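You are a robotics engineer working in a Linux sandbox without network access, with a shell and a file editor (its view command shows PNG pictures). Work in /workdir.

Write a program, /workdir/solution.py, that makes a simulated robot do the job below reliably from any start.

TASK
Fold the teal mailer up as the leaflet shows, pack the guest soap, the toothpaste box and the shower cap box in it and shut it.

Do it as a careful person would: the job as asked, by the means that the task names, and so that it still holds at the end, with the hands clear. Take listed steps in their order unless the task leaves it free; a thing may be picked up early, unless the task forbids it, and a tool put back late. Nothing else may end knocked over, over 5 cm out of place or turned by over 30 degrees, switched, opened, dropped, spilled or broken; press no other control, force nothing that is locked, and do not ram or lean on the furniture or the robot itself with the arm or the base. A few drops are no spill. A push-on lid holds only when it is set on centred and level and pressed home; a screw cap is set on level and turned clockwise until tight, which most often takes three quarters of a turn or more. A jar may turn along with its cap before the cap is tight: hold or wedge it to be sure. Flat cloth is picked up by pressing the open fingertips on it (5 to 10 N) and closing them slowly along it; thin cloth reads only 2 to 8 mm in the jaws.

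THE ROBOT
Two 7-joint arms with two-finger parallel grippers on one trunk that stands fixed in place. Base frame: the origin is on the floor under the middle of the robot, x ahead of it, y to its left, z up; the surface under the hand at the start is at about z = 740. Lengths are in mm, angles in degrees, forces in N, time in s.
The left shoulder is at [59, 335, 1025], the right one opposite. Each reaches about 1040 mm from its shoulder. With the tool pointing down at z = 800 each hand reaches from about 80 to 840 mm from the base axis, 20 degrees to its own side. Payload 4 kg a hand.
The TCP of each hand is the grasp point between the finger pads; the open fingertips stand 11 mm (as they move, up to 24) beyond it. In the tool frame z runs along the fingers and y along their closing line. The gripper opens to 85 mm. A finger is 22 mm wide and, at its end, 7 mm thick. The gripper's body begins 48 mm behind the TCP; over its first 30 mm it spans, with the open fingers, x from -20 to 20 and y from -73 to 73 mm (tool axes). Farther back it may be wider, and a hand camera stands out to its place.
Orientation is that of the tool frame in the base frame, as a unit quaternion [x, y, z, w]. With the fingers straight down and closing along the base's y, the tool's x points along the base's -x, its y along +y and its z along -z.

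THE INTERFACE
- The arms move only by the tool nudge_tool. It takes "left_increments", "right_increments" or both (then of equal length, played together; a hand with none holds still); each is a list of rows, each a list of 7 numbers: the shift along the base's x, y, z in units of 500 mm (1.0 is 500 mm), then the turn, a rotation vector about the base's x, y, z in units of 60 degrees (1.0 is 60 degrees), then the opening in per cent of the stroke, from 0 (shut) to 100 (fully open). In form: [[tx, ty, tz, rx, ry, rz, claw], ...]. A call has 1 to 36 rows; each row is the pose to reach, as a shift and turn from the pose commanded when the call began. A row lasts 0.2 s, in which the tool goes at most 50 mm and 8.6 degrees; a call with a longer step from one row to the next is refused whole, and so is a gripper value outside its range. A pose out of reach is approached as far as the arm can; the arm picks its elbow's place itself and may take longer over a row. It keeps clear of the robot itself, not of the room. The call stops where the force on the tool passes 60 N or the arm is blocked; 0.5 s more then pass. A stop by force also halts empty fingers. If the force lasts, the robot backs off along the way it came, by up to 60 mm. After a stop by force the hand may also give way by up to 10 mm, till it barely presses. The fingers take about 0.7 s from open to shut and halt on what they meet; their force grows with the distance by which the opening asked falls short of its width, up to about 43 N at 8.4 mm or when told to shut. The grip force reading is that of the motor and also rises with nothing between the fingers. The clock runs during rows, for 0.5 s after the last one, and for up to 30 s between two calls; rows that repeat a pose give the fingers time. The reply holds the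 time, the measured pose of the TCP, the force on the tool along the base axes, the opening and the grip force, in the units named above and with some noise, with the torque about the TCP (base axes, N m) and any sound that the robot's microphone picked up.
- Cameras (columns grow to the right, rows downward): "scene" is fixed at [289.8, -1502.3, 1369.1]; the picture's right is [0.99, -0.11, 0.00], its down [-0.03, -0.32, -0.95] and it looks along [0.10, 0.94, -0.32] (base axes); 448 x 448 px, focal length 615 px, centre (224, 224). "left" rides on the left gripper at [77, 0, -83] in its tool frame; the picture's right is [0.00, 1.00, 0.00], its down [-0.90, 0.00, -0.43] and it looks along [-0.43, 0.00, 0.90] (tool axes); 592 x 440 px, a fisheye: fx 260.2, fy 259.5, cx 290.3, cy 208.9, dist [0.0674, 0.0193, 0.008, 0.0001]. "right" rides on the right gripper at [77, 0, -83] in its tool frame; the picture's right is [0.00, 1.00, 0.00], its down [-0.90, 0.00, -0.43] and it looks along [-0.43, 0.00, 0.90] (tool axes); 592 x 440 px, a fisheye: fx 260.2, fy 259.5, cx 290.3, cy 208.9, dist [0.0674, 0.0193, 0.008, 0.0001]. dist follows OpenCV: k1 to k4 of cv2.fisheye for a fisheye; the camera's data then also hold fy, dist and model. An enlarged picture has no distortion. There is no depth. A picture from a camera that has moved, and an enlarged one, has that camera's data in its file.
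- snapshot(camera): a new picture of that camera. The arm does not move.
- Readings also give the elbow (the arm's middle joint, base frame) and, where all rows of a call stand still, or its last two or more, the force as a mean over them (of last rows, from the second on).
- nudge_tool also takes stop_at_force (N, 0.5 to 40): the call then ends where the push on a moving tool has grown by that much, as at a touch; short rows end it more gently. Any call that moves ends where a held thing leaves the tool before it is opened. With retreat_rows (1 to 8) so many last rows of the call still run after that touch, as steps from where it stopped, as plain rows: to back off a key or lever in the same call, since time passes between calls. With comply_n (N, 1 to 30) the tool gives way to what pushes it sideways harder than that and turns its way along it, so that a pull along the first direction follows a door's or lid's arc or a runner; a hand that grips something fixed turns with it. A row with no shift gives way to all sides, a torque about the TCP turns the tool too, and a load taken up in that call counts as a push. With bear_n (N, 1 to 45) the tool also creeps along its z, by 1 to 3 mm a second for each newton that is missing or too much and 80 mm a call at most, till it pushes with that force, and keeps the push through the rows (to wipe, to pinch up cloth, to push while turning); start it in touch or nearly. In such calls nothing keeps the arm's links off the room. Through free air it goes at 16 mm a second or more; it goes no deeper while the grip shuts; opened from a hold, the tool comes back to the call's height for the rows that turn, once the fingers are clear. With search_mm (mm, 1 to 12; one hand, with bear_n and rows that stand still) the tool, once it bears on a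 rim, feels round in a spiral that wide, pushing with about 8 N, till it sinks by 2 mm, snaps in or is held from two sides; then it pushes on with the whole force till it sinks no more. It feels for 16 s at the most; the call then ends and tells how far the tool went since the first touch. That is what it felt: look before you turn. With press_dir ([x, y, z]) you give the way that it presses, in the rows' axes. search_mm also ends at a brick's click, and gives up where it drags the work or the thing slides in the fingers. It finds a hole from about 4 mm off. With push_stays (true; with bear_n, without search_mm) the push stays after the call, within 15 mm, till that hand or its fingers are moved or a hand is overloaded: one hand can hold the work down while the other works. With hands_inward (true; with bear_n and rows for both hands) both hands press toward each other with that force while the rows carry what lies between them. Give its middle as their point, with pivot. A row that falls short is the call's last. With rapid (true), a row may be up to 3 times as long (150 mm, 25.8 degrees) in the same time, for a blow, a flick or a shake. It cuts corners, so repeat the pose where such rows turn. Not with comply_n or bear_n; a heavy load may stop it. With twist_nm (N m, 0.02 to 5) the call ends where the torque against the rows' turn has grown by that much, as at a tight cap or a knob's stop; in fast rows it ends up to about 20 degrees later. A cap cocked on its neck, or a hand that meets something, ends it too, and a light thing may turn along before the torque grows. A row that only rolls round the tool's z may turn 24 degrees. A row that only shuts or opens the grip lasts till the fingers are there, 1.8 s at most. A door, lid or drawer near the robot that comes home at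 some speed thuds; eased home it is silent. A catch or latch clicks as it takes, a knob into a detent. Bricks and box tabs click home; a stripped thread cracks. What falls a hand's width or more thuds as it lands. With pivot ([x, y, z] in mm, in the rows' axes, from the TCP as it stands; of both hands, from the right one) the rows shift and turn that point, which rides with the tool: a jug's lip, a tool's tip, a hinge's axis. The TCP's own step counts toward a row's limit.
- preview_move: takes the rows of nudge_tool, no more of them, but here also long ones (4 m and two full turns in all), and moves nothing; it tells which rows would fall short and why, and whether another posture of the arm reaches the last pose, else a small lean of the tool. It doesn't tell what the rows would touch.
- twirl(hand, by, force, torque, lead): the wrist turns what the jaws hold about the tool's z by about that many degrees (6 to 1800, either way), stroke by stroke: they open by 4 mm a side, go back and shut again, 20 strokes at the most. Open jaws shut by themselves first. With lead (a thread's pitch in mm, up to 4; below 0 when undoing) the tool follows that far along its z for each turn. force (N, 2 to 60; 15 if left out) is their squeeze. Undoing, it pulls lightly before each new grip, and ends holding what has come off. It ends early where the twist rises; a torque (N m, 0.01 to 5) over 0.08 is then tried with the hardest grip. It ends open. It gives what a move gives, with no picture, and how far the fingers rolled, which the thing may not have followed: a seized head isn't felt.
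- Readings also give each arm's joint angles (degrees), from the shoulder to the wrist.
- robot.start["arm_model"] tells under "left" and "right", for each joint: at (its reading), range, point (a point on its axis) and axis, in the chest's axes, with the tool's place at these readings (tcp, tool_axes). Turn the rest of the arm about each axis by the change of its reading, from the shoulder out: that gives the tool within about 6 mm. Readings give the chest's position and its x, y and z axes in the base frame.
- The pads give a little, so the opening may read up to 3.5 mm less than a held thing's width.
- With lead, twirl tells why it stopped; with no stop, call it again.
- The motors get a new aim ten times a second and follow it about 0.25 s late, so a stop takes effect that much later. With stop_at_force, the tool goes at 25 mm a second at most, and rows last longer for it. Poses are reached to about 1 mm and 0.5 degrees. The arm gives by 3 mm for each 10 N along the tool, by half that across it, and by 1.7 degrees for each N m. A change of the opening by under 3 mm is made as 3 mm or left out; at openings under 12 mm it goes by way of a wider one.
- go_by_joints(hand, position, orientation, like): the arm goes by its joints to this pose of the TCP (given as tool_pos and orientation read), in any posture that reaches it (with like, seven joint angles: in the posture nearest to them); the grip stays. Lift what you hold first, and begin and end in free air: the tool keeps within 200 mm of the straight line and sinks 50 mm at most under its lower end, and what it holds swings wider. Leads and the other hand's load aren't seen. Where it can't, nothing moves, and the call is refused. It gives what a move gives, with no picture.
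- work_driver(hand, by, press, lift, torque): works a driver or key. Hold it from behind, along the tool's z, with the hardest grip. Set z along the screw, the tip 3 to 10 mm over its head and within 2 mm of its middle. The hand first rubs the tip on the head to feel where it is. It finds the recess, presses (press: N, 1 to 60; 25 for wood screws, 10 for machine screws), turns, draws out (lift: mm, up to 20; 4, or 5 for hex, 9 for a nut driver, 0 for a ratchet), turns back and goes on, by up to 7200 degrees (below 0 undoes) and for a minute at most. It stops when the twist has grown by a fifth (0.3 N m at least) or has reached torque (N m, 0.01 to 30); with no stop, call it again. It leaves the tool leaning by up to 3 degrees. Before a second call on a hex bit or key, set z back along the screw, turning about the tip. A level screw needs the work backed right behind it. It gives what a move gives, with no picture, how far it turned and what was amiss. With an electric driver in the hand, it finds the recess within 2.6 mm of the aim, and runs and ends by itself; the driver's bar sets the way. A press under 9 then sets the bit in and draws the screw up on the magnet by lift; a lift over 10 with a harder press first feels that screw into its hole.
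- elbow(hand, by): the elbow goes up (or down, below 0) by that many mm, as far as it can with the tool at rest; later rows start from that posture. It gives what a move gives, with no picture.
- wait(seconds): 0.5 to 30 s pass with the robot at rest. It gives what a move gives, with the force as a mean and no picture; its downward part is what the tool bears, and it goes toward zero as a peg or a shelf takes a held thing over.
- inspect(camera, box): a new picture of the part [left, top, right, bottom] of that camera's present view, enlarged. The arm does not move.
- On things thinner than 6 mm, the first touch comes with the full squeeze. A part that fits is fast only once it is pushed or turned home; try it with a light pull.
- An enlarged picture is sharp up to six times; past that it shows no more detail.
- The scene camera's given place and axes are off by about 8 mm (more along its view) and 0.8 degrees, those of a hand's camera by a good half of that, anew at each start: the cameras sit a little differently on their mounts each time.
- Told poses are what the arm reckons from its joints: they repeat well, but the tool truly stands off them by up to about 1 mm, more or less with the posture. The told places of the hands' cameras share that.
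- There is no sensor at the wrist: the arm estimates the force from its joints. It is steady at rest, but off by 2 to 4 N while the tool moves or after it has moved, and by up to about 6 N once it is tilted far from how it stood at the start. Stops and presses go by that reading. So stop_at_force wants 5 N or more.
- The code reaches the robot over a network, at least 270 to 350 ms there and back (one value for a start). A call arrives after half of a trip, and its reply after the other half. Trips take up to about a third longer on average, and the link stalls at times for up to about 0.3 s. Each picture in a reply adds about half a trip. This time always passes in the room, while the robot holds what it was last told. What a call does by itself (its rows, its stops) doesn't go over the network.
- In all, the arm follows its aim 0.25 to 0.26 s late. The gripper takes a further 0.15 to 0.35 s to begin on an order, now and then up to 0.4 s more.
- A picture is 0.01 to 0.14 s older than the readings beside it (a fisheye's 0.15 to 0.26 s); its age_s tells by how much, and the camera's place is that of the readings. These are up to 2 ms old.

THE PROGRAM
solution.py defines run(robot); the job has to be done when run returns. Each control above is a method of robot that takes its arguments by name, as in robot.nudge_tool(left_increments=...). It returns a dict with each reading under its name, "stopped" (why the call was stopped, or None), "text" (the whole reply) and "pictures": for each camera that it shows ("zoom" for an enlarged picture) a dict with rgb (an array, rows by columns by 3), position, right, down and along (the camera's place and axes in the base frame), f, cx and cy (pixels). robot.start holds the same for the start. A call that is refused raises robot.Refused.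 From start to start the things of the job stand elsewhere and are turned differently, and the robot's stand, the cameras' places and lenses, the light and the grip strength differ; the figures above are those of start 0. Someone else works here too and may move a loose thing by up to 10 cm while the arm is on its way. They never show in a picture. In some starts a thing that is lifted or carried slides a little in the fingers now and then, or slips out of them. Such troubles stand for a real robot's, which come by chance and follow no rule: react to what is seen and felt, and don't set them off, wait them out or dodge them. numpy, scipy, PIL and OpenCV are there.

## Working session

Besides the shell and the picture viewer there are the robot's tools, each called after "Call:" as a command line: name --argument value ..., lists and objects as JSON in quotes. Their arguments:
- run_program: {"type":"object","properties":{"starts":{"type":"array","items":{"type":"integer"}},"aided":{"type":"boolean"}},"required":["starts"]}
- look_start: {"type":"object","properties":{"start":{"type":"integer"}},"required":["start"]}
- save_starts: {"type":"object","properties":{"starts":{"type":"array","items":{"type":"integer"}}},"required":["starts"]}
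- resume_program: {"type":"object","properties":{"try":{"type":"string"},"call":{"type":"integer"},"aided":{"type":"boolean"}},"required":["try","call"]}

Start 0 reads:
time: 0.0
left_tool_pos: [489.9, 234.8, 1054.8]
left_orientation: [0.0, 1.0, 0.0, 0.0]
left_wrist_force: [0.0, 0.0, 0.0]
left_torque: [0.0, 0.0, 0.0]
left_width: 85.3
left_grip_force: 0.1
left_joint angles: [-8.8, 21.2, -31.1, 81.9, 10.9, 80.0, 157.5]
left_elbow: [206.1, 358.8, 1418.1]
right_tool_pos: [430.5, -161.0, 1072.9]
right_orientation: [0.0, 1.0, 0.0, 0.0]
right_wrist_force: [0.0, 0.0, 0.0]
right_torque: [0.0, 0.0, 0.0]
right_width: 85.3
right_grip_force: 0.1
right_joint angles: [-7.6, 18.3, -44.4, 85.0, 12.8, 81.8, 142.9]
right_elbow: [186.1, -354.2, 1425.9]
chest position: [0.2, -0.1, 1024.9]
chest axes: [[1.0, 0.0, 0.0], [0.0, 1.0, 0.0], [0.0, 0.0, 1.0]]
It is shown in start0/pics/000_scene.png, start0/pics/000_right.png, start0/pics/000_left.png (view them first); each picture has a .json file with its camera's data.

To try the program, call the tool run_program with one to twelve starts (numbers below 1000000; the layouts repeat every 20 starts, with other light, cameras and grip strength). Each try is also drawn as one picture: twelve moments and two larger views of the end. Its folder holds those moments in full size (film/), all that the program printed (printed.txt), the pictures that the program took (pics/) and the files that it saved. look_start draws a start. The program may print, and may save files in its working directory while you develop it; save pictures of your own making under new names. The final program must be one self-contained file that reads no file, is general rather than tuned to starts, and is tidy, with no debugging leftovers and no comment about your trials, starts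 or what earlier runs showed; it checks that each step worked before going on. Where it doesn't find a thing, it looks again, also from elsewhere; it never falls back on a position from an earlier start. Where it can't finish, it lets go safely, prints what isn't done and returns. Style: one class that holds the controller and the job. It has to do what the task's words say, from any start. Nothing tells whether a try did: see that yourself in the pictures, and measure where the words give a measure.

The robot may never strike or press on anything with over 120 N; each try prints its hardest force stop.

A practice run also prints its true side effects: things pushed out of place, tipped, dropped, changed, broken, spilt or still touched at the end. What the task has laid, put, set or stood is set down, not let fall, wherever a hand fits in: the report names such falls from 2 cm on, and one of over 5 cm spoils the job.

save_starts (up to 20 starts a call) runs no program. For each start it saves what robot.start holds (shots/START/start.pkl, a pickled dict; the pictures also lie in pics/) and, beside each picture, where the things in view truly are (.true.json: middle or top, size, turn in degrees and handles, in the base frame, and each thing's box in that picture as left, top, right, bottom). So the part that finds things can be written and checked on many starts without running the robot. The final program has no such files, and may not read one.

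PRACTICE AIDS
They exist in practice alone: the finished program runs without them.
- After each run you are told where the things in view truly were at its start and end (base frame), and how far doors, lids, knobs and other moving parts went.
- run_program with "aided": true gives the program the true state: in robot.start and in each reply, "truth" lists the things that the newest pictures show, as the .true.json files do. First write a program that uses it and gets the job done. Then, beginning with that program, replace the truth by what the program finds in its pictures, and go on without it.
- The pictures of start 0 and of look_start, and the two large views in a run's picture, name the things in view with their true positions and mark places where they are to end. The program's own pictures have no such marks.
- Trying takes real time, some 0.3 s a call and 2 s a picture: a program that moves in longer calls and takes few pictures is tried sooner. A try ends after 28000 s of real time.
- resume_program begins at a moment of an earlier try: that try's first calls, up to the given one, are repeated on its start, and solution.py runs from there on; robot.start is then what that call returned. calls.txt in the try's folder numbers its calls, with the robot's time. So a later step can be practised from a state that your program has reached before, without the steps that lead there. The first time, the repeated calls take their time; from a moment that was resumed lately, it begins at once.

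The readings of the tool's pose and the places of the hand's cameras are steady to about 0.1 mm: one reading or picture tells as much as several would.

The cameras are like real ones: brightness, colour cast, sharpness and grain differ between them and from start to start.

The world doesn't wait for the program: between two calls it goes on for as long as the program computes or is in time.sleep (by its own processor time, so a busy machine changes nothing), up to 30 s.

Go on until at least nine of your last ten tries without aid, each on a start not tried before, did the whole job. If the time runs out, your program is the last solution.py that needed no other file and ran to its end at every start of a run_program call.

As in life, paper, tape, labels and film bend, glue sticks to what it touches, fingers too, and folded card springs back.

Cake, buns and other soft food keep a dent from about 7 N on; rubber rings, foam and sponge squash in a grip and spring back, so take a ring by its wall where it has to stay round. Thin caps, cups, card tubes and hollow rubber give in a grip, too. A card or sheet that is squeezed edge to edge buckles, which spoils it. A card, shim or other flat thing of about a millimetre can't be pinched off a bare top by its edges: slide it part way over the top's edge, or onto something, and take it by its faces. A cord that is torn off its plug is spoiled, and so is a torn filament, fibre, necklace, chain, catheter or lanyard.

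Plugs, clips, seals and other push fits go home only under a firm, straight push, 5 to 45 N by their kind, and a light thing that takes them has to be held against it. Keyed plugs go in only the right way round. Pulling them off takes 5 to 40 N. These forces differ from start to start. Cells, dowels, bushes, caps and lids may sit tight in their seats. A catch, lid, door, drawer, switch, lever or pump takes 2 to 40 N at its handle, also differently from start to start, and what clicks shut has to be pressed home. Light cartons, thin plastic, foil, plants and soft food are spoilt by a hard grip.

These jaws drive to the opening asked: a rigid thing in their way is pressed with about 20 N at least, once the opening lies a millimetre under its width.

```bash
cd /workdir; ls -laR . | head -50; cat start0/pics/*.json; nproc; free -g; python3 -V
```

```text
.:
total 16
drwxr-xr-x  4 agent agent 4096 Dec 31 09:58 .
drwxr-xr-x 22 root  root  4096 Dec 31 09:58 ..
drwxr-xr-x  2 agent agent 4096 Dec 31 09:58 pics
drwxr-xr-x  3 agent agent 4096 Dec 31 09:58 start0

./pics:
total 8
drwxr-xr-x 2 agent agent 4096 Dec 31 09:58 .
drwxr-xr-x 4 agent agent 4096 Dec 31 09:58 ..

./start0:
total 12
drwxr-xr-x 3 agent agent 4096 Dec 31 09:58 .
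drwxr-xr-x 4 agent agent 4096 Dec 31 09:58 ..
drwxr-xr-x 2 agent agent 4096 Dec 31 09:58 pics

./start0/pics:
total 948
drwxr-xr-x 2 agent agent   4096 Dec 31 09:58 .
drwxr-xr-x 3 agent agent   4096 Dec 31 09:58 ..
-rw-r--r-- 1 agent agent    265 Jan  1  1970 000_left.json
-rw-r--r-- 1 agent agent 309967 Jan  1  1970 000_left.png
-rw-r--r-- 1 agent agent    265 Jan  1  1970 000_right.json
-rw-r--r-- 1 agent agent 339645 Jan  1  1970 000_right.png
-rw-r--r-- 1 agent agent    198 Jan  1  1970 000_scene.json
-rw-r--r-- 1 agent agent 298340 Jan  1  1970 000_scene.png
{"position": [412.6, 233.7, 1138.8], "right": [0.0004, 1.0, 0.0005], "down": [0.904, -0.0006, 0.4276], "along": [0.4276, 0.0002, -0.904], "f": 260.2, "cx": 290.3, "cy": 208.9, "fy": 259.5, "dist": [0.0674, 0.0193, 0.008, 0.0001], "model": "fisheye", "age_s": 0.239}{"position": [352.9, -160.2, 1156.5], "right": [0.0, 1.0, 0.0012], "down": [0.9037, -0.0006, 0.4283], "along": [0.4283, 0.0012, -0.9037], "f": 260.2, "cx": 290.3, "cy": 208.9, "fy": 259.5, "dist": [0.0674, 0.0193, 0.008, 0.0001], "model": "fisheye", "age_s": 0.234}{"position": [289.8, -1502.3, 1369.1], "right": [0.9944, -0.1061, 0.0], "down": [-0.0342, -0.3205, -0.9466], "along": [0.1004, 0.9413, -0.3223], "f": 615.4, "cx": 224.0, "cy": 224.0, "age_s": 0.136}2
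               total        used        free      shared  buff/cache   available
Mem:               3           0           3           0           0           3
Swap:              0           0           0
Python 3.13.15
```

View /workdir/start0/pics/000_scene.png

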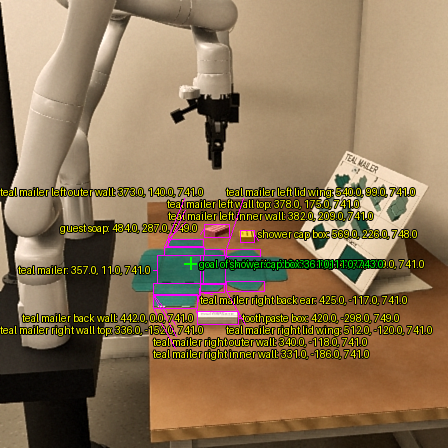

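View /workdir/start0/pics/000_right.png

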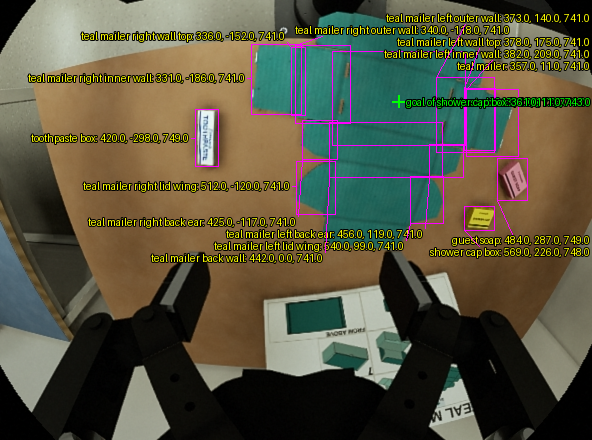

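View /workdir/start0/pics/000_left.png

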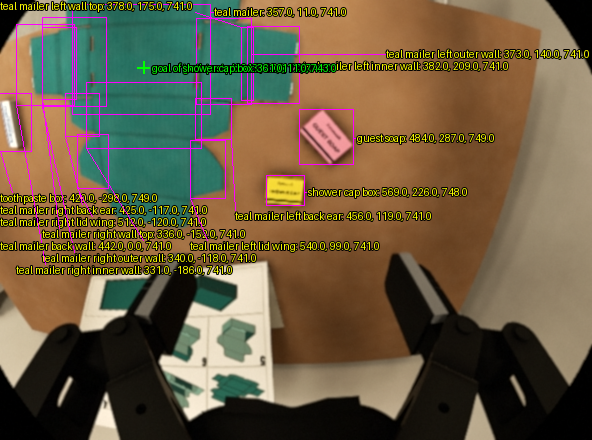

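Call:
save_starts --starts '[0,1,2,3,4,5,6,7,8,9,10,11,12,13,14,15,16,17,18,19]'

```text
shots/0: start.pkl, pics/000_scene.true.json, pics/000_right.true.json, pics/000_left.true.json
shots/1: start.pkl, pics/000_scene.true.json, pics/000_right.true.json, pics/000_left.true.json
shots/2: start.pkl, pics/000_scene.true.json, pics/000_right.true.json, pics/000_left.true.json
shots/3: start.pkl, pics/000_scene.true.json, pics/000_right.true.json, pics/000_left.true.json
shots/4: start.pkl, pics/000_scene.true.json, pics/000_right.true.json, pics/000_left.true.json
shots/5: start.pkl, pics/000_scene.true.json, pics/000_right.true.json, pics/000_left.true.json
shots/6: start.pkl, pics/000_scene.true.json, pics/000_right.true.json, pics/000_left.true.json
shots/7: start.pkl, pics/000_scene.true.json, pics/000_right.true.json, pics/000_left.true.json
shots/8: start.pkl, pics/000_scene.true.json, pics/000_right.true.json, pics/000_left.true.json
shots/9: start.pkl, pics/000_scene.true.json, pics/000_right.true.json, pics/000_left.true.json
shots/10: start.pkl, pics/000_scene.true.json, pics/000_right.true.json, pics/000_left.true.json
shots/11: start.pkl, pics/000_scene.true.json, pics/000_right.true.json, pics/000_left.true.json
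shots/12: start.pkl, pics/000_scene.true.json, pics/000_right.true.json, pics/000_left.true.json
shots/13: start.pkl, pics/000_scene.true.json, pics/000_right.true.json, pics/000_left.true.json
shots/14: start.pkl, pics/000_scene.true.json, pics/000_right.true.json, pics/000_left.true.json
shots/15: start.pkl, pics/000_scene.true.json, pics/000_right.true.json, pics/000_left.true.json
shots/16: start.pkl, pics/000_scene.true.json, pics/000_right.true.json, pics/000_left.true.json
shots/17: start.pkl, pics/000_scene.true.json, pics/000_right.true.json, pics/000_left.true.json
shots/18: start.pkl, pics/000_scene.true.json, pics/000_right.true.json, pics/000_left.true.json
shots/19: start.pkl, pics/000_scene.true.json, pics/000_right.true.json, pics/000_left.true.json
```

```bash
cd /workdir; ls -R shots | head -30
```

```text
shots:
0
1
10
11
12
13
14
15
16
17
18
19
2
3
4
5
6
7
8
9

shots/0:
pics
start.pkl

shots/0/pics:
000_left.json
000_left.png
000_left.true.json
```

```bash
cd /workdir; python3 -c "
import json,pickle
for c in ['scene','right']:
    d=json.load(open(f'shots/0/pics/000_{c}.true.json'))
    print(type(d))
    for t in (d if isinstance(d,list) else d.items()): print(t)
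s=pickle.load(open('shots/0/start.pkl','rb'))
for k,v in s.items():
    if k!='pictures': print(k,v)
"
```

```text
<class 'dict'>
('time_s', 0.0)
('things', [{'name': 'teal mailer', 'centre': [357.0, 11.0, 741.0], 'size': [196.0, 109.0, 3.0], 'yaw': -97.0, 'tilt': 0, 'foot_top_z': [740.0, 743.0], 'box': [157, 255, 203, 283]}, {'name': 'guest soap', 'centre': [484.0, 287.0, 749.0], 'size': [68.0, 44.0, 18.0], 'yaw': 43.0, 'tilt': 0, 'foot_top_z': [740.0, 758.0], 'box': [204, 224, 229, 237]}, {'name': 'teal mailer inside', 'top': [361.0, 11.0, 743.0], 'size': [152.0, 82.0], 'yaw': -97.0}, {'name': 'toothpaste box', 'centre': [420.0, -298.0, 749.0], 'size': [88.0, 26.0, 18.0], 'yaw': -6.0, 'tilt': 0, 'foot_top_z': [740.0, 758.0], 'box': [197, 311, 238, 324]}, {'name': 'shower cap box', 'centre': [569.0, 226.0, 748.0], 'size': [56.0, 42.0, 17.0], 'yaw': 84.0, 'tilt': 0, 'foot_top_z': [740.0, 757.0], 'box': [240, 230, 254, 242]}, {'name': 'teal mailer left inner wall', 'centre': [382.0, 209.0, 741.0], 'handles': [[385.0, 232.0, 741.0]], 'moves': 'turns', 'axis': [0.99, -0.13, 0.0], 'pivot': [378.0, 178.0, 741.0], 'now': 0.0, 'shut_open': [90.0, 0.0], 'box': [168, 239, 203, 246]}, {'name': 'teal mailer right back ear', 'centre': [425.0, -117.0, 741.0], 'handles': [[419.0, -135.0, 741.0]], 'moves': 'turns', 'axis': [-0.99, 0.13, 0.0], 'pivot': [431.0, -94.0, 741.0], 'now': 0.0, 'shut_open': [90.0, 0.0], 'box': [200, 283, 224, 292]}, {'name': 'teal mailer left back ear', 'centre': [456.0, 119.0, 741.0], 'handles': [[454.0, 137.0, 741.0]], 'moves': 'turns', 'axis': [0.99, -0.13, 0.0], 'pivot': [455.0, 94.0, 741.0], 'now': 0.0, 'shut_open': [90.0, 0.0], 'box': [204, 249, 224, 255]}, {'name': 'teal mailer left wall top', 'centre': [378.0, 175.0, 741.0], 'moves': 'turns', 'axis': [0.99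, -0.13, 0.0], 'pivot': [377.0, 171.0, 741.0], 'now': 0.0, 'shut_open': [90.0, 0.0], 'box': [167, 246, 203, 247]}, {'name': 'teal mailer right lid wing', 'centre': [512.0, -120.0, 741.0], 'handles': [[520.0, -144.0, 741.0]], 'moves': 'turns', 'axis': [-0.99, 0.13, 0.0], 'pivot': [513.0, -96.0, 741.0], 'now': 0.0, 'shut_open': [90.0, 0.0], 'box': [226, 281, 264, 291]}, {'name': 'teal mailer right wall top', 'centre': [336.0, -152.0, 741.0], 'moves': 'turns', 'axis': [-0.99, 0.13, 0.0], 'pivot': [336.0, -149.0, 741.0], 'now': 0.0, 'shut_open': [90.0, 0.0], 'box': [154, 294, 197, 295]}, {'name': 'teal mailer left lid wing', 'centre': [540.0, 99.0, 741.0], 'handles': [[554.0, 120.0, 741.0]], 'moves': 'turns', 'axis': [0.99, -0.13, 0.0], 'pivot': [535.0, 76.0, 741.0], 'now': 0.0, 'shut_open': [90.0, 0.0], 'box': [226, 249, 260, 256]}, {'name': 'teal mailer right outer wall', 'centre': [340.0, -118.0, 741.0], 'moves': 'turns', 'axis': [-0.99, 0.13, 0.0], 'pivot': [344.0, -86.0, 741.0], 'now': -0.0, 'shut_open': [90.0, 0.0], 'box': [153, 283, 200, 295]}, {'name': 'teal mailer right inner wall', 'centre': [331.0, -186.0, 741.0], 'handles': [[328.0, -209.0, 741.0]], 'moves': 'turns', 'axis': [-0.99, 0.13, 0.0], 'pivot': [335.0, -155.0, 741.0], 'now': 0.0, 'shut_open': [90.0, 0.0], 'box': [153, 295, 197, 308]}, {'name': 'teal mailer left outer wall', 'centre': [373.0, 140.0, 741.0], 'moves': 'turns', 'axis': [0.99, -0.13, 0.0], 'pivot': [369.0, 109.0, 741.0], 'now': -0.0, 'shut_open': [90.0, 0.0], 'box': [164, 247, 204, 255]}, {'name': 'teal mailer back wall', 'centre': [442.0, 0.0, 741.0], 'moves': 'turns', 'axis': [-0.13, -0.99, 0.0], 'pivot': [411.0, 4.0, 741.0], 'now': -0.0, 'shut_open': [90.0, 0.0], 'box': [200, 255, 225, 284]}])
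<class 'dict'>
('time_s', 0.0)
('things', [{'name': 'teal mailer', 'centre': [357.0, 11.0, 741.0], 'size': [196.0, 109.0, 3.0], 'yaw': -97.0, 'tilt': 0, 'foot_top_z': [740.0, 743.0], 'box': [332, 51, 465, 145]}, {'name': 'guest soap', 'centre': [484.0, 287.0, 749.0], 'size': [68.0, 44.0, 18.0], 'yaw': 43.0, 'tilt': 0, 'foot_top_z': [740.0, 758.0], 'box': [497, 158, 527, 200]}, {'name': 'teal mailer inside', 'top': [361.0, 11.0, 743.0], 'size': [152.0, 82.0], 'yaw': -97.0}, {'name': 'toothpaste box', 'centre': [420.0, -298.0, 749.0], 'size': [88.0, 26.0, 18.0], 'yaw': -6.0, 'tilt': 0, 'foot_top_z': [740.0, 758.0], 'box': [195, 109, 218, 166]}, {'name': 'shower cap box', 'centre': [569.0, 226.0, 748.0], 'size': [56.0, 42.0, 17.0], 'yaw': 84.0, 'tilt': 0, 'foot_top_z': [740.0, 757.0], 'box': [464, 206, 494, 230]}, {'name': 'teal mailer left inner wall', 'centre': [382.0, 209.0, 741.0], 'handles': [[385.0, 232.0, 741.0]], 'moves': 'turns', 'axis': [0.99, -0.13, 0.0], 'pivot': [378.0, 178.0, 741.0], 'now': 0.0, 'shut_open': [90.0, 0.0], 'box': [466, 89, 518, 156]}, {'name': 'teal mailer right back ear', 'centre': [425.0, -117.0, 741.0], 'handles': [[419.0, -135.0, 741.0]], 'moves': 'turns', 'axis': [-0.99, 0.13, 0.0], 'pivot': [431.0, -94.0, 741.0], 'now': 0.0, 'shut_open': [90.0, 0.0], 'box': [302, 120, 337, 159]}, {'name': 'teal mailer left back ear', 'centre': [456.0, 119.0, 741.0], 'handles': [[454.0, 137.0, 741.0]], 'moves': 'turns', 'axis': [0.99, -0.13, 0.0], 'pivot': [455.0, 94.0, 741.0], 'now': 0.0, 'shut_open': [90.0, 0.0], 'box': [429, 144, 463, 177]}, {'name': 'teal mailer left wall top', 'centre': [378.0, 175.0, 741.0], 'moves': 'turns', 'axis': [0.99, -0.13, 0.0], 'pivot': [377.0, 171.0, 741.0], 'now': 0.0, 'shut_open': [90.0, 0.0], 'box': [464, 88, 495, 150]},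 {'name': 'teal mailer right lid wing', 'centre': [512.0, -120.0, 741.0], 'handles': [[520.0, -144.0, 741.0]], 'moves': 'turns', 'axis': [-0.99, 0.13, 0.0], 'pivot': [513.0, -96.0, 741.0], 'now': 0.0, 'shut_open': [90.0, 0.0], 'box': [296, 161, 335, 214]}, {'name': 'teal mailer right wall top', 'centre': [336.0, -152.0, 741.0], 'moves': 'turns', 'axis': [-0.99, 0.13, 0.0], 'pivot': [336.0, -149.0, 741.0], 'now': 0.0, 'shut_open': [90.0, 0.0], 'box': [291, 47, 305, 115]}, {'name': 'teal mailer left lid wing', 'centre': [540.0, 99.0, 741.0], 'handles': [[554.0, 120.0, 741.0]], 'moves': 'turns', 'axis': [0.99, -0.13, 0.0], 'pivot': [535.0, 76.0, 741.0], 'now': 0.0, 'shut_open': [90.0, 0.0], 'box': [410, 176, 443, 223]}, {'name': 'teal mailer right outer wall', 'centre': [340.0, -118.0, 741.0], 'moves': 'turns', 'axis': [-0.99, 0.13, 0.0], 'pivot': [344.0, -86.0, 741.0], 'now': -0.0, 'shut_open': [90.0, 0.0], 'box': [295, 45, 350, 123]}, {'name': 'teal mailer right inner wall', 'centre': [331.0, -186.0, 741.0], 'handles': [[328.0, -209.0, 741.0]], 'moves': 'turns', 'axis': [-0.99, 0.13, 0.0], 'pivot': [335.0, -155.0, 741.0], 'now': 0.0, 'shut_open': [90.0, 0.0], 'box': [251, 44, 301, 114]}, {'name': 'teal mailer left outer wall', 'centre': [373.0, 140.0, 741.0], 'moves': 'turns', 'axis': [0.99, -0.13, 0.0], 'pivot': [369.0, 109.0, 741.0], 'now': -0.0, 'shut_open': [90.0, 0.0], 'box': [436, 77, 494, 152]}, {'name': 'teal mailer back wall', 'centre': [442.0, 0.0, 741.0], 'moves': 'turns', 'axis': [-0.13, -0.99, 0.0], 'pivot': [411.0, 4.0, 741.0], 'now': -0.0, 'shut_open': [90.0, 0.0], 'box': [329, 122, 442, 177]}])
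stopped None
text time: 0.0
left_tool_pos: [489.9, 234.8, 1054.8]
left_orientation: [0.0, 1.0, 0.0, 0.0]
left_wrist_force: [0.0, 0.0, 0.0]
left_torque: [0.0, 0.0, 0.0]
left_width: 85.3
left_grip_force: 0.1
left_joint angles: [-8.8, 21.2, -31.1, 81.9, 10.9, 80.0, 157.5]
left_elbow: [206.1, 358.8, 1418.1]
right_tool_pos: [430.5, -161.0, 1072.9]
right_orientation: [0.0, 1.0, 0.0, 0.0]
right_wrist_force: [0.0, 0.0, 0.0]
right_torque: [0.0, 0.0, 0.0]
right_width: 85.3
right_grip_force: 0.1
right_joint angles: [-7.6, 18.3, -44.4, 85.0, 12.8, 81.8, 142.9]
right_elbow: [186.1, -354.2, 1425.9]
chest position: [0.2, -0.1, 1024.9]
chest axes: [[1.0, 0.0, 0.0], [0.0, 1.0, 0.0], [0.0, 0.0, 1.0]]
time 0.0
left_tool_pos [489.9, 234.8, 1054.8]
left_orientation [0.0, 1.0, 0.0, 0.0]
left_wrist_force [0.0, 0.0, 0.0]
left_torque [0.0, 0.0, 0.0]
left_width 85.3
left_grip_force 0.1
left_joint angles [-8.8, 21.2, -31.1, 81.9, 10.9, 80.0, 157.5]
left_elbow [206.1, 358.8, 1418.1]
right_tool_pos [430.5, -161.0, 1072.9]
right_orientation [0.0, 1.0, 0.0, 0.0]
right_wrist_force [0.0, 0.0, 0.0]
right_torque [0.0, 0.0, 0.0]
right_width 85.3
right_grip_force 0.1
right_joint angles [-7.6, 18.3, -44.4, 85.0, 12.8, 81.8, 142.9]
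right_elbow [186.1, -354.2, 1425.9]
chest position [0.2, -0.1, 1024.9]
chest axes [[1.0, 0.0, 0.0], [0.0, 1.0, 0.0], [0.0, 0.0, 1.0]]
arm_model {'left': {'at': [-8.83, 21.2, -31.1, 81.87, 10.92, 79.96, 157.55], 'range': [[-175.0, 175.0], [-126.0, 126.0], [-175.0, 175.0], [2.0, 145.0], [-175.0, 175.0], [-117.0, 117.0], [-175.0, 175.0]], 'point': [[60.0, 330.0, -128.4], [59.2, 335.3, 0.0], [133.4, 353.3, 196.1], [206.4, 359.1, 393.5], [393.8, 274.9, 358.2], [490.1, 234.9, 339.7], [490.0, 234.7, 172.3]], 'axis': [[0.0, 0.0, -1.0], [-0.1536, 0.9881, 0.0], [0.3573, 0.0555, 0.9323], [0.3444, 0.9201, -0.1868], [0.91, -0.3761, -0.1747], [0.3819, 0.9242, -0.0002], [-0.0005, 0.0, -1.0]], 'slides': [False, False, False, False, False, False, False], 'tcp': [489.9, 234.7, 30.2], 'tool_axes': [[-1.0, 0.0, 0.0005], [0.0, 1.0, 0.0], [-0.0005, 0.0, -1.0]]}, 'right': {'at': [-7.63, 18.32, -44.35, 85.03, 12.8, 81.81, 142.94], 'range': [[-175.0, 175.0], [-126.0, 126.0], [-175.0, 175.0], [2.0, 145.0], [-175.0, 175.0], [-117.0, 117.0], [-175.0, 175.0]], 'point': [[60.0, -330.0, -128.4], [59.3, -335.3, 0.0], [124.0, -350.4, 199.7], [186.0, -354.1, 400.8], [347.0, -224.7, 372.7], [430.5, -161.3, 357.7], [430.5, -161.0, 190.2]], 'axis': [[0.0, 0.0, 1.0], [0.1328, 0.9911, 0.0], [-0.3116, 0.0417, -0.9493], [-0.5628, 0.7969, 0.2198], [-0.7898, -0.5968, 0.1417], [-0.6029, 0.7978, 0.0004], [-0.0003, -0.0007, 1.0]], 'slides': [False, False, False, False, False, False, False], 'tcp': [430.5, -160.9, 48.2], 'tool_axes': [[-1.0, -0.0002, -0.0003], [-0.0002, 1.0, 0.0007], [0.0003, 0.0007, -1.0]]}}
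```

```bash
cd /workdir; python3 -c "
from PIL import Image
for c,w,h in [('scene',448,448),('right',592,440),('left',592,440)]:
  for k in range(2):
    M=Image.new('RGB',(w*4,h*3))
    for i in range(10):
        M.paste(Image.open(f'shots/{i+10*k}/pics/000_{c}.png'),((i%4)*w,(i//4)*h))
    M.save(f'pics/m_{c}{k}.png')
"; pip list 2>/dev/null
```

```text
(no output)
```

View /workdir/pics/m_right0.png

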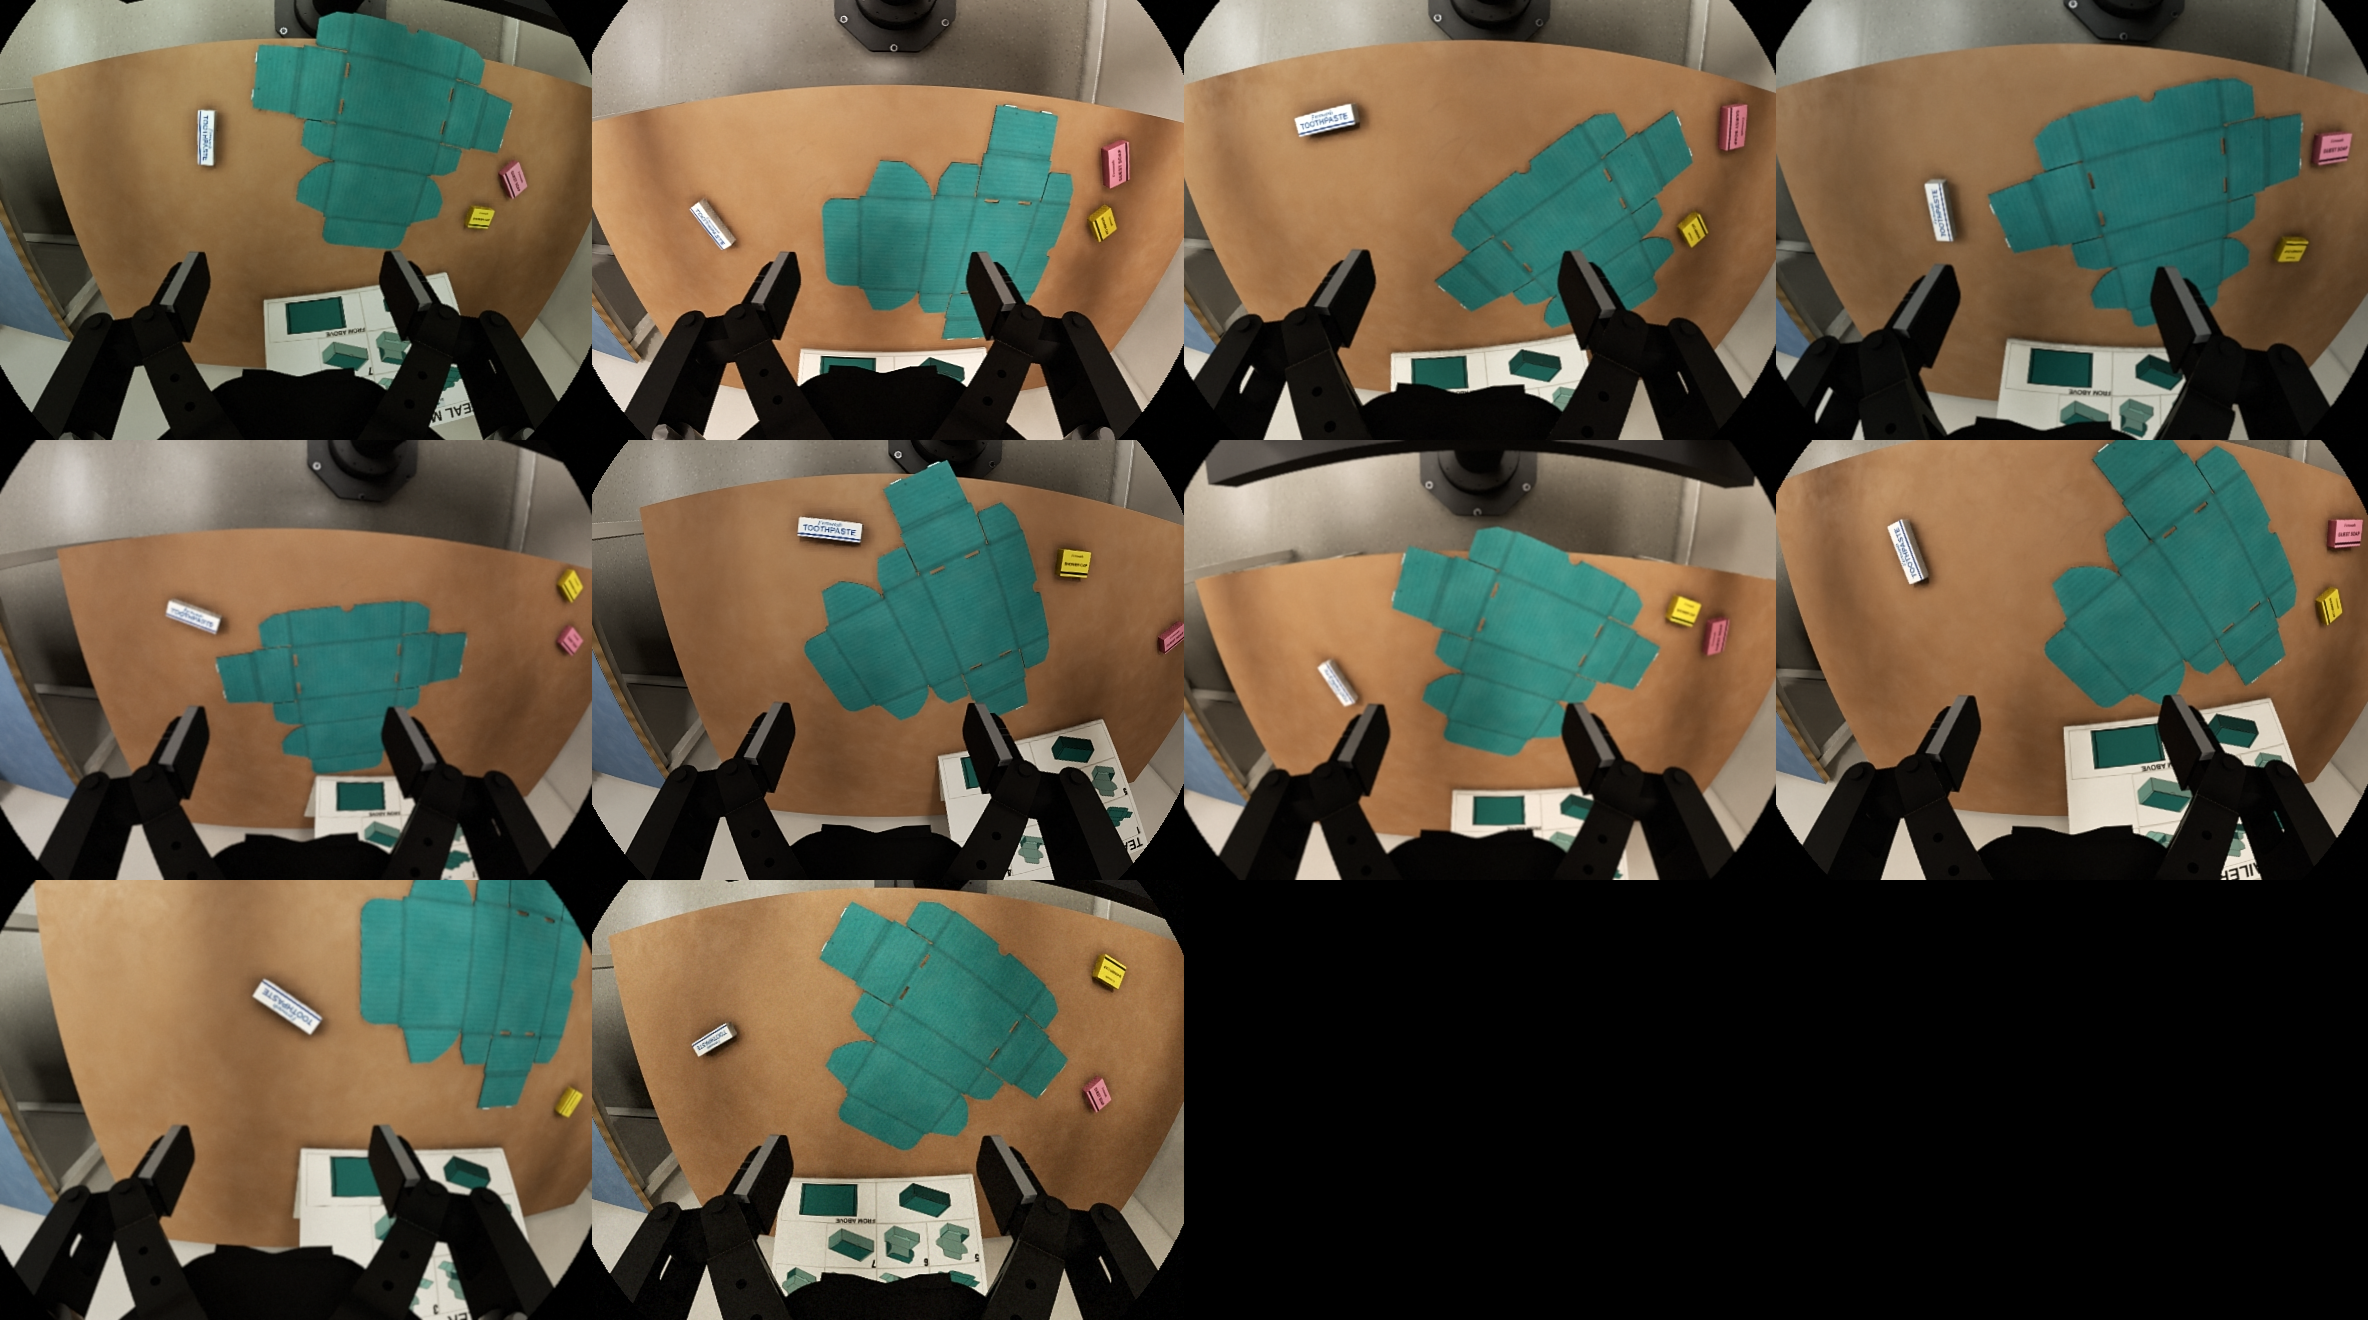

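View /workdir/pics/m_scene0.png

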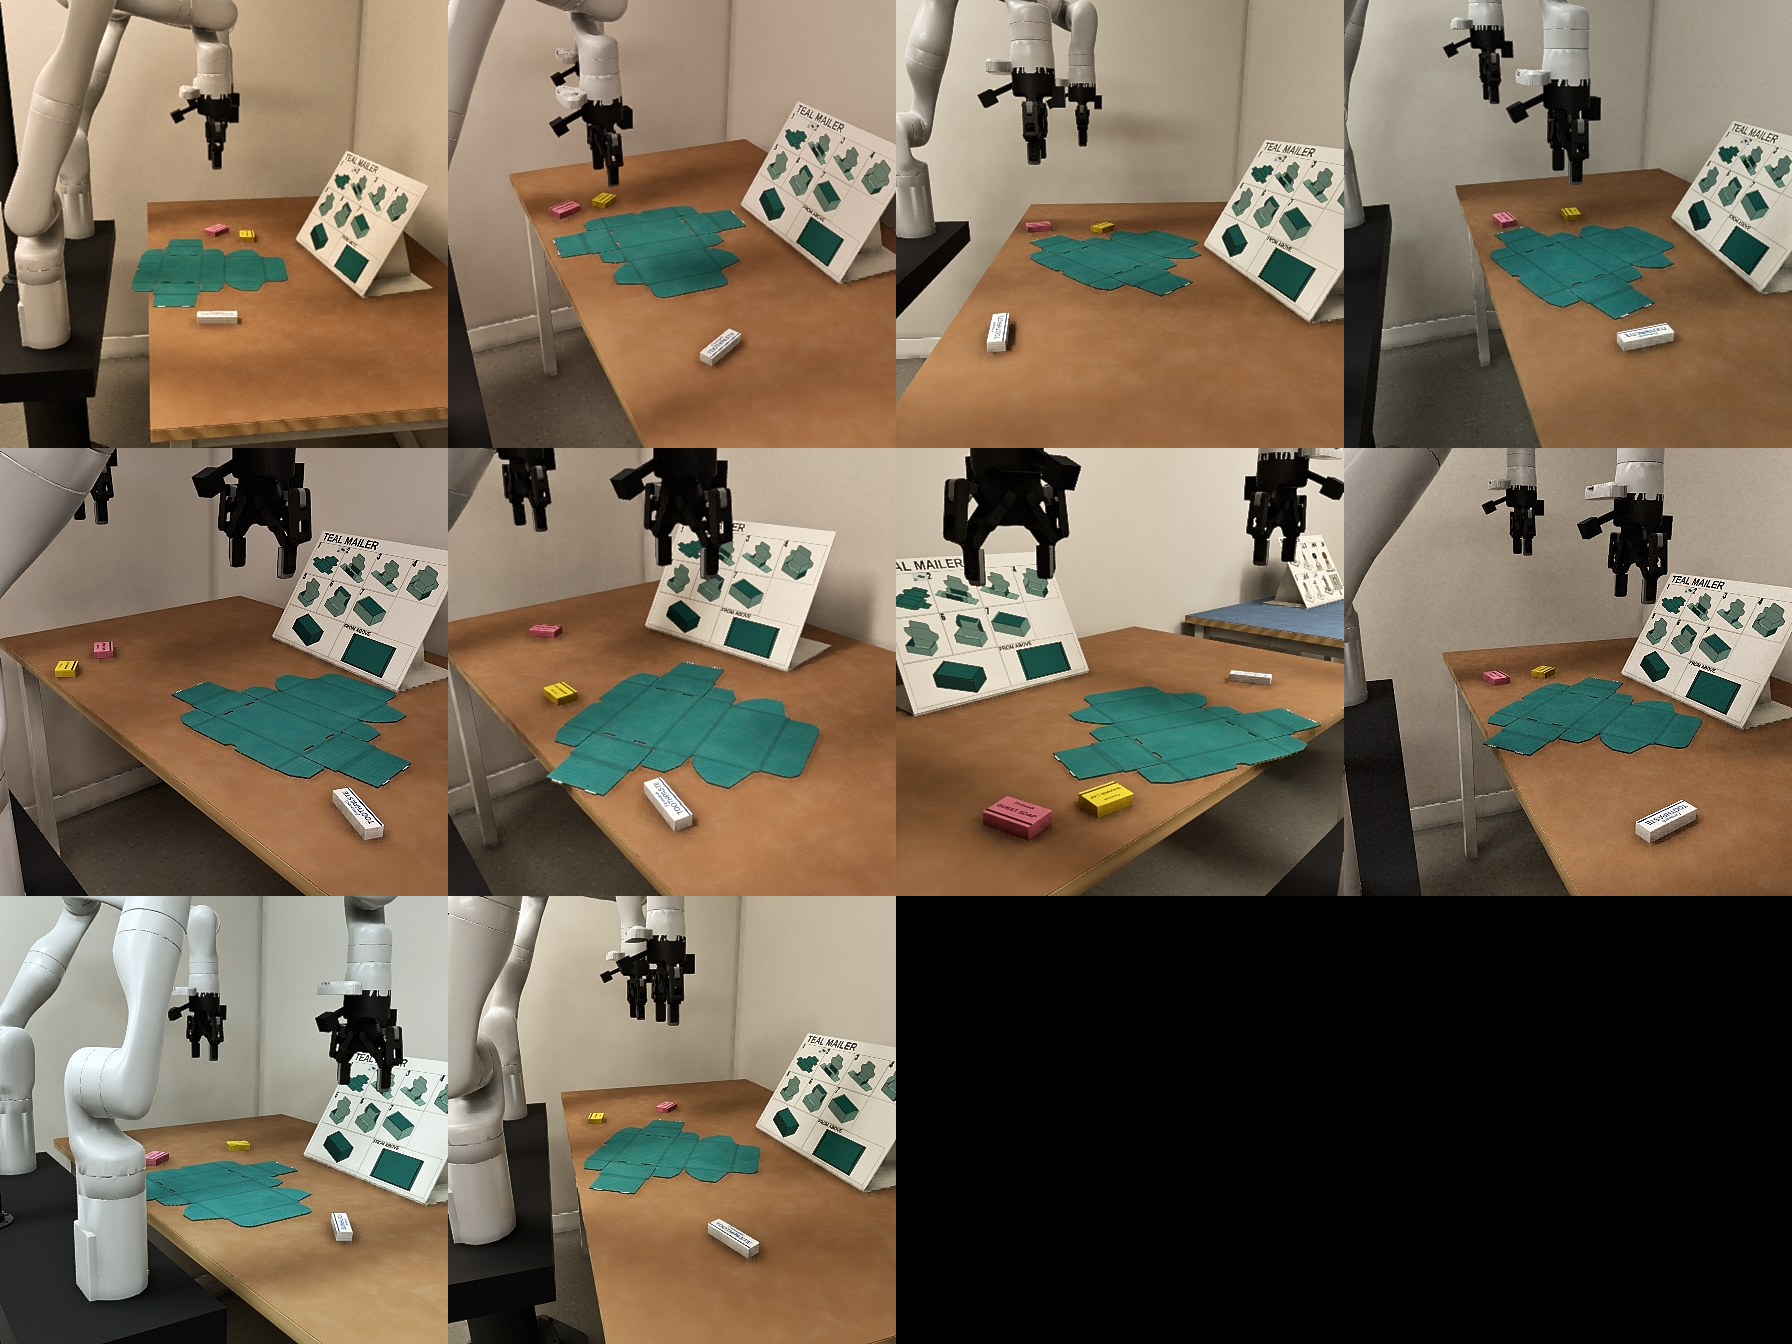

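```bash
cd /workdir; python3 -c "
import json,pickle
for i in range(20):
    T={}
    for c in ['scene','right','left']:
        for t in json.load(open(f'shots/{i}/pics/000_{c}.true.json'))['things']: T[t['name']]=t
    s=pickle.load(open(f'shots/{i}/start.pkl','rb'))
    print(i, s['left_tool_pos'], s['right_tool_pos'], s['chest position'], len(T))
    for n in T:
        if 'size' in T[n]: print('    ',n,T[n].get('centre',T[n].get('top')),T[n]['size'],T[n]['yaw'])
"; python3 -c "import mujoco" ; python3 -c "import matplotlib"; python3 -c "import cv2,scipy,numpy;print(cv2.__version__,scipy.__version__,numpy.__version__)"; which gcc g++ cc
```

```text
0 [489.9, 234.8, 1054.8] [430.5, -161.0, 1072.9] [0.2, -0.1, 1024.9] 16
     teal mailer [357.0, 11.0, 741.0] [196.0, 109.0, 3.0] -97.0
     guest soap [484.0, 287.0, 749.0] [68.0, 44.0, 18.0] 43.0
     teal mailer inside [361.0, 11.0, 743.0] [152.0, 82.0] -97.0
     toothpaste box [420.0, -298.0, 749.0] [88.0, 26.0, 18.0] -6.0
     shower cap box [569.0, 226.0, 748.0] [56.0, 42.0, 17.0] 84.0
1 [543.2, 312.9, 989.6] [458.5, -43.2, 992.1] [-0.1, 0.1, 1025.0] 16
     teal mailer [621.0, 142.0, 741.0] [196.0, 109.0, 3.0] 177.0
     guest soap [457.0, 333.0, 749.0] [68.0, 44.0, 18.0] -155.0
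     teal mailer inside [621.0, 138.0, 743.0] [152.0, 82.0] 177.0
     toothpaste box [567.0, -326.0, 749.0] [88.0, 26.0, 18.0] 27.0
     shower cap box [567.0, 348.0, 748.0] [56.0, 42.0, 17.0] 41.0
2 [527.9, 338.5, 995.3] [455.7, -60.1, 997.3] [0.1, -0.0, 1024.9] 16
     teal mailer [569.0, 85.0, 741.0] [196.0, 109.0, 3.0] -50.0
     guest soap [392.0, 355.0, 749.0] [68.0, 44.0, 18.0] 16.0
     teal mailer inside [572.0, 88.0, 743.0] [152.0, 82.0] -50.0
     toothpaste box [410.0, -252.0, 749.0] [88.0, 26.0, 18.0] 97.0
     shower cap box [579.0, 338.0, 748.0] [56.0, 42.0, 17.0] -132.0
3 [436.8, 144.3, 1074.9] [499.5, -213.5, 985.0] [0.0, -0.0, 1024.9] 16
     teal mailer [536.0, -81.0, 741.0] [196.0, 109.0, 3.0] -73.0
     guest soap [464.0, 202.0, 749.0] [68.0, 44.0, 18.0] 101.0
     teal mailer inside [540.0, -79.0, 743.0] [152.0, 82.0] -73.0
     toothpaste box [577.0, -384.0, 749.0] [88.0, 26.0, 18.0] 179.0
     shower cap box [650.0, 193.0, 748.0] [56.0, 42.0, 17.0] -93.0
4 [435.0, 149.1, 1079.9] [460.7, -288.3, 1054.9] [0.0, 0.1, 1025.0] 16
     teal mailer [602.0, -185.0, 741.0] [196.0, 109.0, 3.0] -83.0
     guest soap [533.0, 344.0, 749.0] [68.0, 44.0, 18.0] 64.0
     teal mailer inside [606.0, -185.0, 743.0] [152.0, 82.0] -83.0
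     toothpaste box [502.0, -446.0, 749.0] [88.0, 26.0, 18.0] 69.0
     shower cap box [413.0, 278.0, 748.0] [56.0, 42.0, 17.0] 58.0
5 [438.9, 138.4, 1053.4] [482.7, -249.5, 1040.4] [-0.0, -0.0, 1024.8] 16
     teal mailer [524.0, -99.0, 741.0] [196.0, 109.0, 3.0] -153.0
     guest soap [552.0, 402.0, 749.0] [68.0, 44.0, 18.0] 128.0
     teal mailer inside [526.0, -103.0, 743.0] [152.0, 82.0] -153.0
     toothpaste box [397.0, -320.0, 749.0] [88.0, 26.0, 18.0] 81.0
     shower cap box [427.0, 61.0, 748.0] [56.0, 42.0, 17.0] 92.0
6 [460.8, 422.8, 1031.8] [375.5, -18.5, 1031.8] [0.1, 0.2, 1024.8] 16
     teal mailer [435.0, 88.0, 741.0] [196.0, 109.0, 3.0] -110.0
     guest soap [442.0, 446.0, 749.0] [68.0, 44.0, 18.0] -168.0
     teal mailer inside [438.0, 86.0, 743.0] [152.0, 82.0] -110.0
     toothpaste box [534.0, -264.0, 749.0] [88.0, 26.0, 18.0] -159.0
     shower cap box [396.0, 343.0, 748.0] [56.0, 42.0, 17.0] 79.0
7 [496.4, 405.5, 1062.9] [533.1, -103.5, 1014.8] [0.0, 0.0, 1024.9] 16
     teal mailer [504.0, 117.0, 741.0] [196.0, 109.0, 3.0] -138.0
     guest soap [411.0, 361.0, 749.0] [68.0, 44.0, 18.0] 101.0
     teal mailer inside [506.0, 114.0, 743.0] [152.0, 82.0] -138.0
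     toothpaste box [472.0, -327.0, 749.0] [88.0, 26.0, 18.0] -165.0
     shower cap box [541.0, 372.0, 748.0] [56.0, 42.0, 17.0] 41.0
8 [497.9, 217.8, 999.9] [499.0, -335.8, 1000.2] [-0.3, -0.0, 1024.9] 16
     teal mailer [399.0, 40.0, 741.0] [196.0, 109.0, 3.0] -177.0
     guest soap [372.0, 240.0, 749.0] [68.0, 44.0, 18.0] 37.0
     teal mailer inside [399.0, 36.0, 743.0] [152.0, 82.0] -177.0
     toothpaste box [470.0, -333.0, 749.0] [88.0, 26.0, 18.0] -125.0
     shower cap box [620.0, 253.0, 748.0] [56.0, 42.0, 17.0] -17.0
9 [433.8, 152.7, 1056.3] [420.1, -187.3, 1070.9] [0.1, 0.0, 1024.8] 16
     teal mailer [401.0, -63.0, 741.0] [196.0, 109.0, 3.0] -121.0
     guest soap [548.0, 254.0, 749.0] [68.0, 44.0, 18.0] 45.0
     teal mailer inside [404.0, -65.0, 743.0] [152.0, 82.0] -121.0
     toothpaste box [441.0, -486.0, 749.0] [88.0, 26.0, 18.0] -68.0
     shower cap box [309.0, 205.0, 748.0] [56.0, 42.0, 17.0] -104.0
10 [501.9, 208.7, 1025.1] [527.9, -262.0, 1002.7] [0.2, -0.1, 1024.7] 16
     teal mailer [387.0, -71.0, 741.0] [196.0, 109.0, 3.0] -116.0
     guest soap [460.0, 340.0, 749.0] [68.0, 44.0, 18.0] -97.0
     teal mailer inside [391.0, -73.0, 743.0] [152.0, 82.0] -116.0
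     toothpaste box [455.0, -340.0, 749.0] [88.0, 26.0, 18.0] -6.0
     shower cap box [403.0, 241.0, 748.0] [56.0, 42.0, 17.0] 56.0
11 [503.9, 204.4, 998.7] [497.9, -218.8, 1030.9] [0.1, 0.0, 1024.8] 16
     teal mailer [598.0, 11.0, 741.0] [196.0, 109.0, 3.0] -147.0
     guest soap [452.0, 350.0, 749.0] [68.0, 44.0, 18.0] -111.0
     teal mailer inside [600.0, 8.0, 743.0] [152.0, 82.0] -147.0
     toothpaste box [529.0, -385.0, 749.0] [88.0, 26.0, 18.0] 50.0
     shower cap box [541.0, 230.0, 748.0] [56.0, 42.0, 17.0] -4.0
12 [437.6, 142.4, 1066.9] [535.9, -238.4, 991.0] [0.0, -0.0, 1024.6] 16
     teal mailer [484.0, -108.0, 741.0] [196.0, 109.0, 3.0] 28.0
     guest soap [560.0, 329.0, 749.0] [68.0, 44.0, 18.0] -79.0
     teal mailer inside [482.0, -104.0, 743.0] [152.0, 82.0] 28.0
     toothpaste box [477.0, -316.0, 749.0] [88.0, 26.0, 18.0] 21.0
     shower cap box [542.0, 199.0, 748.0] [56.0, 42.0, 17.0] 92.0
13 [454.2, 297.5, 1058.6] [375.1, -27.6, 1053.9] [0.0, -0.2, 1024.9] 16
     teal mailer [622.0, 151.0, 741.0] [196.0, 109.0, 3.0] 133.0
     guest soap [556.0, 440.0, 749.0] [68.0, 44.0, 18.0] 161.0
     teal mailer inside [619.0, 148.0, 743.0] [152.0, 82.0] 133.0
     toothpaste box [467.0, -282.0, 749.0] [88.0, 26.0, 18.0] -172.0
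     shower cap box [736.0, 379.0, 748.0] [56.0, 42.0, 17.0] 71.0
14 [464.8, 421.6, 1055.0] [373.4, -47.2, 1036.6] [0.0, -0.1, 1024.8] 16
     teal mailer [534.0, 108.0, 741.0] [196.0, 109.0, 3.0] -147.0
     guest soap [438.0, 382.0, 749.0] [68.0, 44.0, 18.0] 129.0
     teal mailer inside [536.0, 104.0, 743.0] [152.0, 82.0] -147.0
     toothpaste box [453.0, -207.0, 749.0] [88.0, 26.0, 18.0] -94.0
     shower cap box [706.0, 404.0, 748.0] [56.0, 42.0, 17.0] -133.0
15 [508.8, 191.9, 1053.1] [501.4, -209.5, 1019.2] [-0.1, 0.0, 1024.8] 16
     teal mailer [524.0, -64.0, 741.0] [196.0, 109.0, 3.0] -150.0
     guest soap [372.0, 279.0, 749.0] [68.0, 44.0, 18.0] -42.0
     teal mailer inside [526.0, -68.0, 743.0] [152.0, 82.0] -150.0
     toothpaste box [339.0, -334.0, 749.0] [88.0, 26.0, 18.0] -1.0
     shower cap box [460.0, 372.0, 748.0] [56.0, 42.0, 17.0] 84.0
16 [503.9, 201.8, 1019.3] [508.1, -192.6, 977.6] [0.0, -0.2, 1025.0] 16
     teal mailer [564.0, -80.0, 741.0] [196.0, 109.0, 3.0] -85.0
     guest soap [512.0, 222.0, 749.0] [68.0, 44.0, 18.0] 129.0
     teal mailer inside [568.0, -79.0, 743.0] [152.0, 82.0] -85.0
     toothpaste box [547.0, -421.0, 749.0] [88.0, 26.0, 18.0] 103.0
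     shower cap box [728.0, 238.0, 748.0] [56.0, 42.0, 17.0] 96.0
17 [444.3, 118.3, 1054.9] [479.7, -256.1, 1031.8] [-0.1, 0.2, 1024.8] 16
     teal mailer [564.0, -120.0, 741.0] [196.0, 109.0, 3.0] 117.0
     guest soap [565.0, 216.0, 749.0] [68.0, 44.0, 18.0] -169.0
     teal mailer inside [560.0, -122.0, 743.0] [152.0, 82.0] 117.0
     toothpaste box [400.0, -433.0, 749.0] [88.0, 26.0, 18.0] 5.0
     shower cap box [427.0, 158.0, 748.0] [56.0, 42.0, 17.0] -77.0
18 [430.0, 163.0, 1078.9] [504.5, -202.1, 974.7] [0.1, -0.1, 1024.7] 16
     teal mailer [459.0, -61.0, 741.0] [196.0, 109.0, 3.0] 165.0
     guest soap [427.0, 230.0, 749.0] [68.0, 44.0, 18.0] 73.0
     teal mailer inside [458.0, -65.0, 743.0] [152.0, 82.0] 165.0
     toothpaste box [302.0, -388.0, 749.0] [88.0, 26.0, 18.0] 5.0
     shower cap box [516.0, 204.0, 748.0] [56.0, 42.0, 17.0] 35.0
19 [490.6, 390.5, 1038.3] [376.2, 7.0, 987.7] [0.0, 0.0, 1025.0] 16
     teal mailer [402.0, 75.0, 741.0] [196.0, 109.0, 3.0] -49.0
     guest soap [435.0, 358.0, 749.0] [68.0, 44.0, 18.0] 169.0
     teal mailer inside [405.0, 78.0, 743.0] [152.0, 82.0] -49.0
     toothpaste box [330.0, -209.0, 749.0] [88.0, 26.0, 18.0] -165.0
     shower cap box [313.0, 411.0, 748.0] [56.0, 42.0, 17.0] -100.0
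4.12.0 1.16.1 2.3.5Traceback (most recent call last):
  File "<string>", line 1, in <module>
    import matplotlib
ModuleNotFoundError: No module named 'matplotlib'
which: no gcc in (/usr/local/sbin:/usr/local/bin:/usr/sbin:/usr/bin:/sbin:/bin)
which: no g++ in (/usr/local/sbin:/usr/local/bin:/usr/sbin:/usr/bin:/sbin:/bin)
which: no cc in (/usr/local/sbin:/usr/local/bin:/usr/sbin:/usr/bin:/sbin:/bin)
```

```bash
cd /workdir; python3 -c "import mujoco; print(mujoco.__version__)"; python3 -c "
import importlib.metadata as m
print(sorted((d.metadata['Name'],d.version) for d in m.distributions()))"; df -h /workdir
```

```text
3.10.0
[('PyOpenGL', '3.1.10'), ('absl-py', '2.2.2'), ('etils', '1.12.0'), ('fsspec', '2024.12.0'), ('glfw', '2.10.0'), ('importlib_resources', '6.4.4'), ('mujoco', '3.10.0'), ('numpy', '2.3.5'), ('opencv-python-headless', '4.12.0.88'), ('pillow', '12.3.0'), ('scipy', '1.16.1'), ('typing_extensions', '4.15.0'), ('zipp', '3.21.0')]
Filesystem      Size  Used Avail Use% Mounted on
/dev/vda        252G  1.4G   80G   2% /
```

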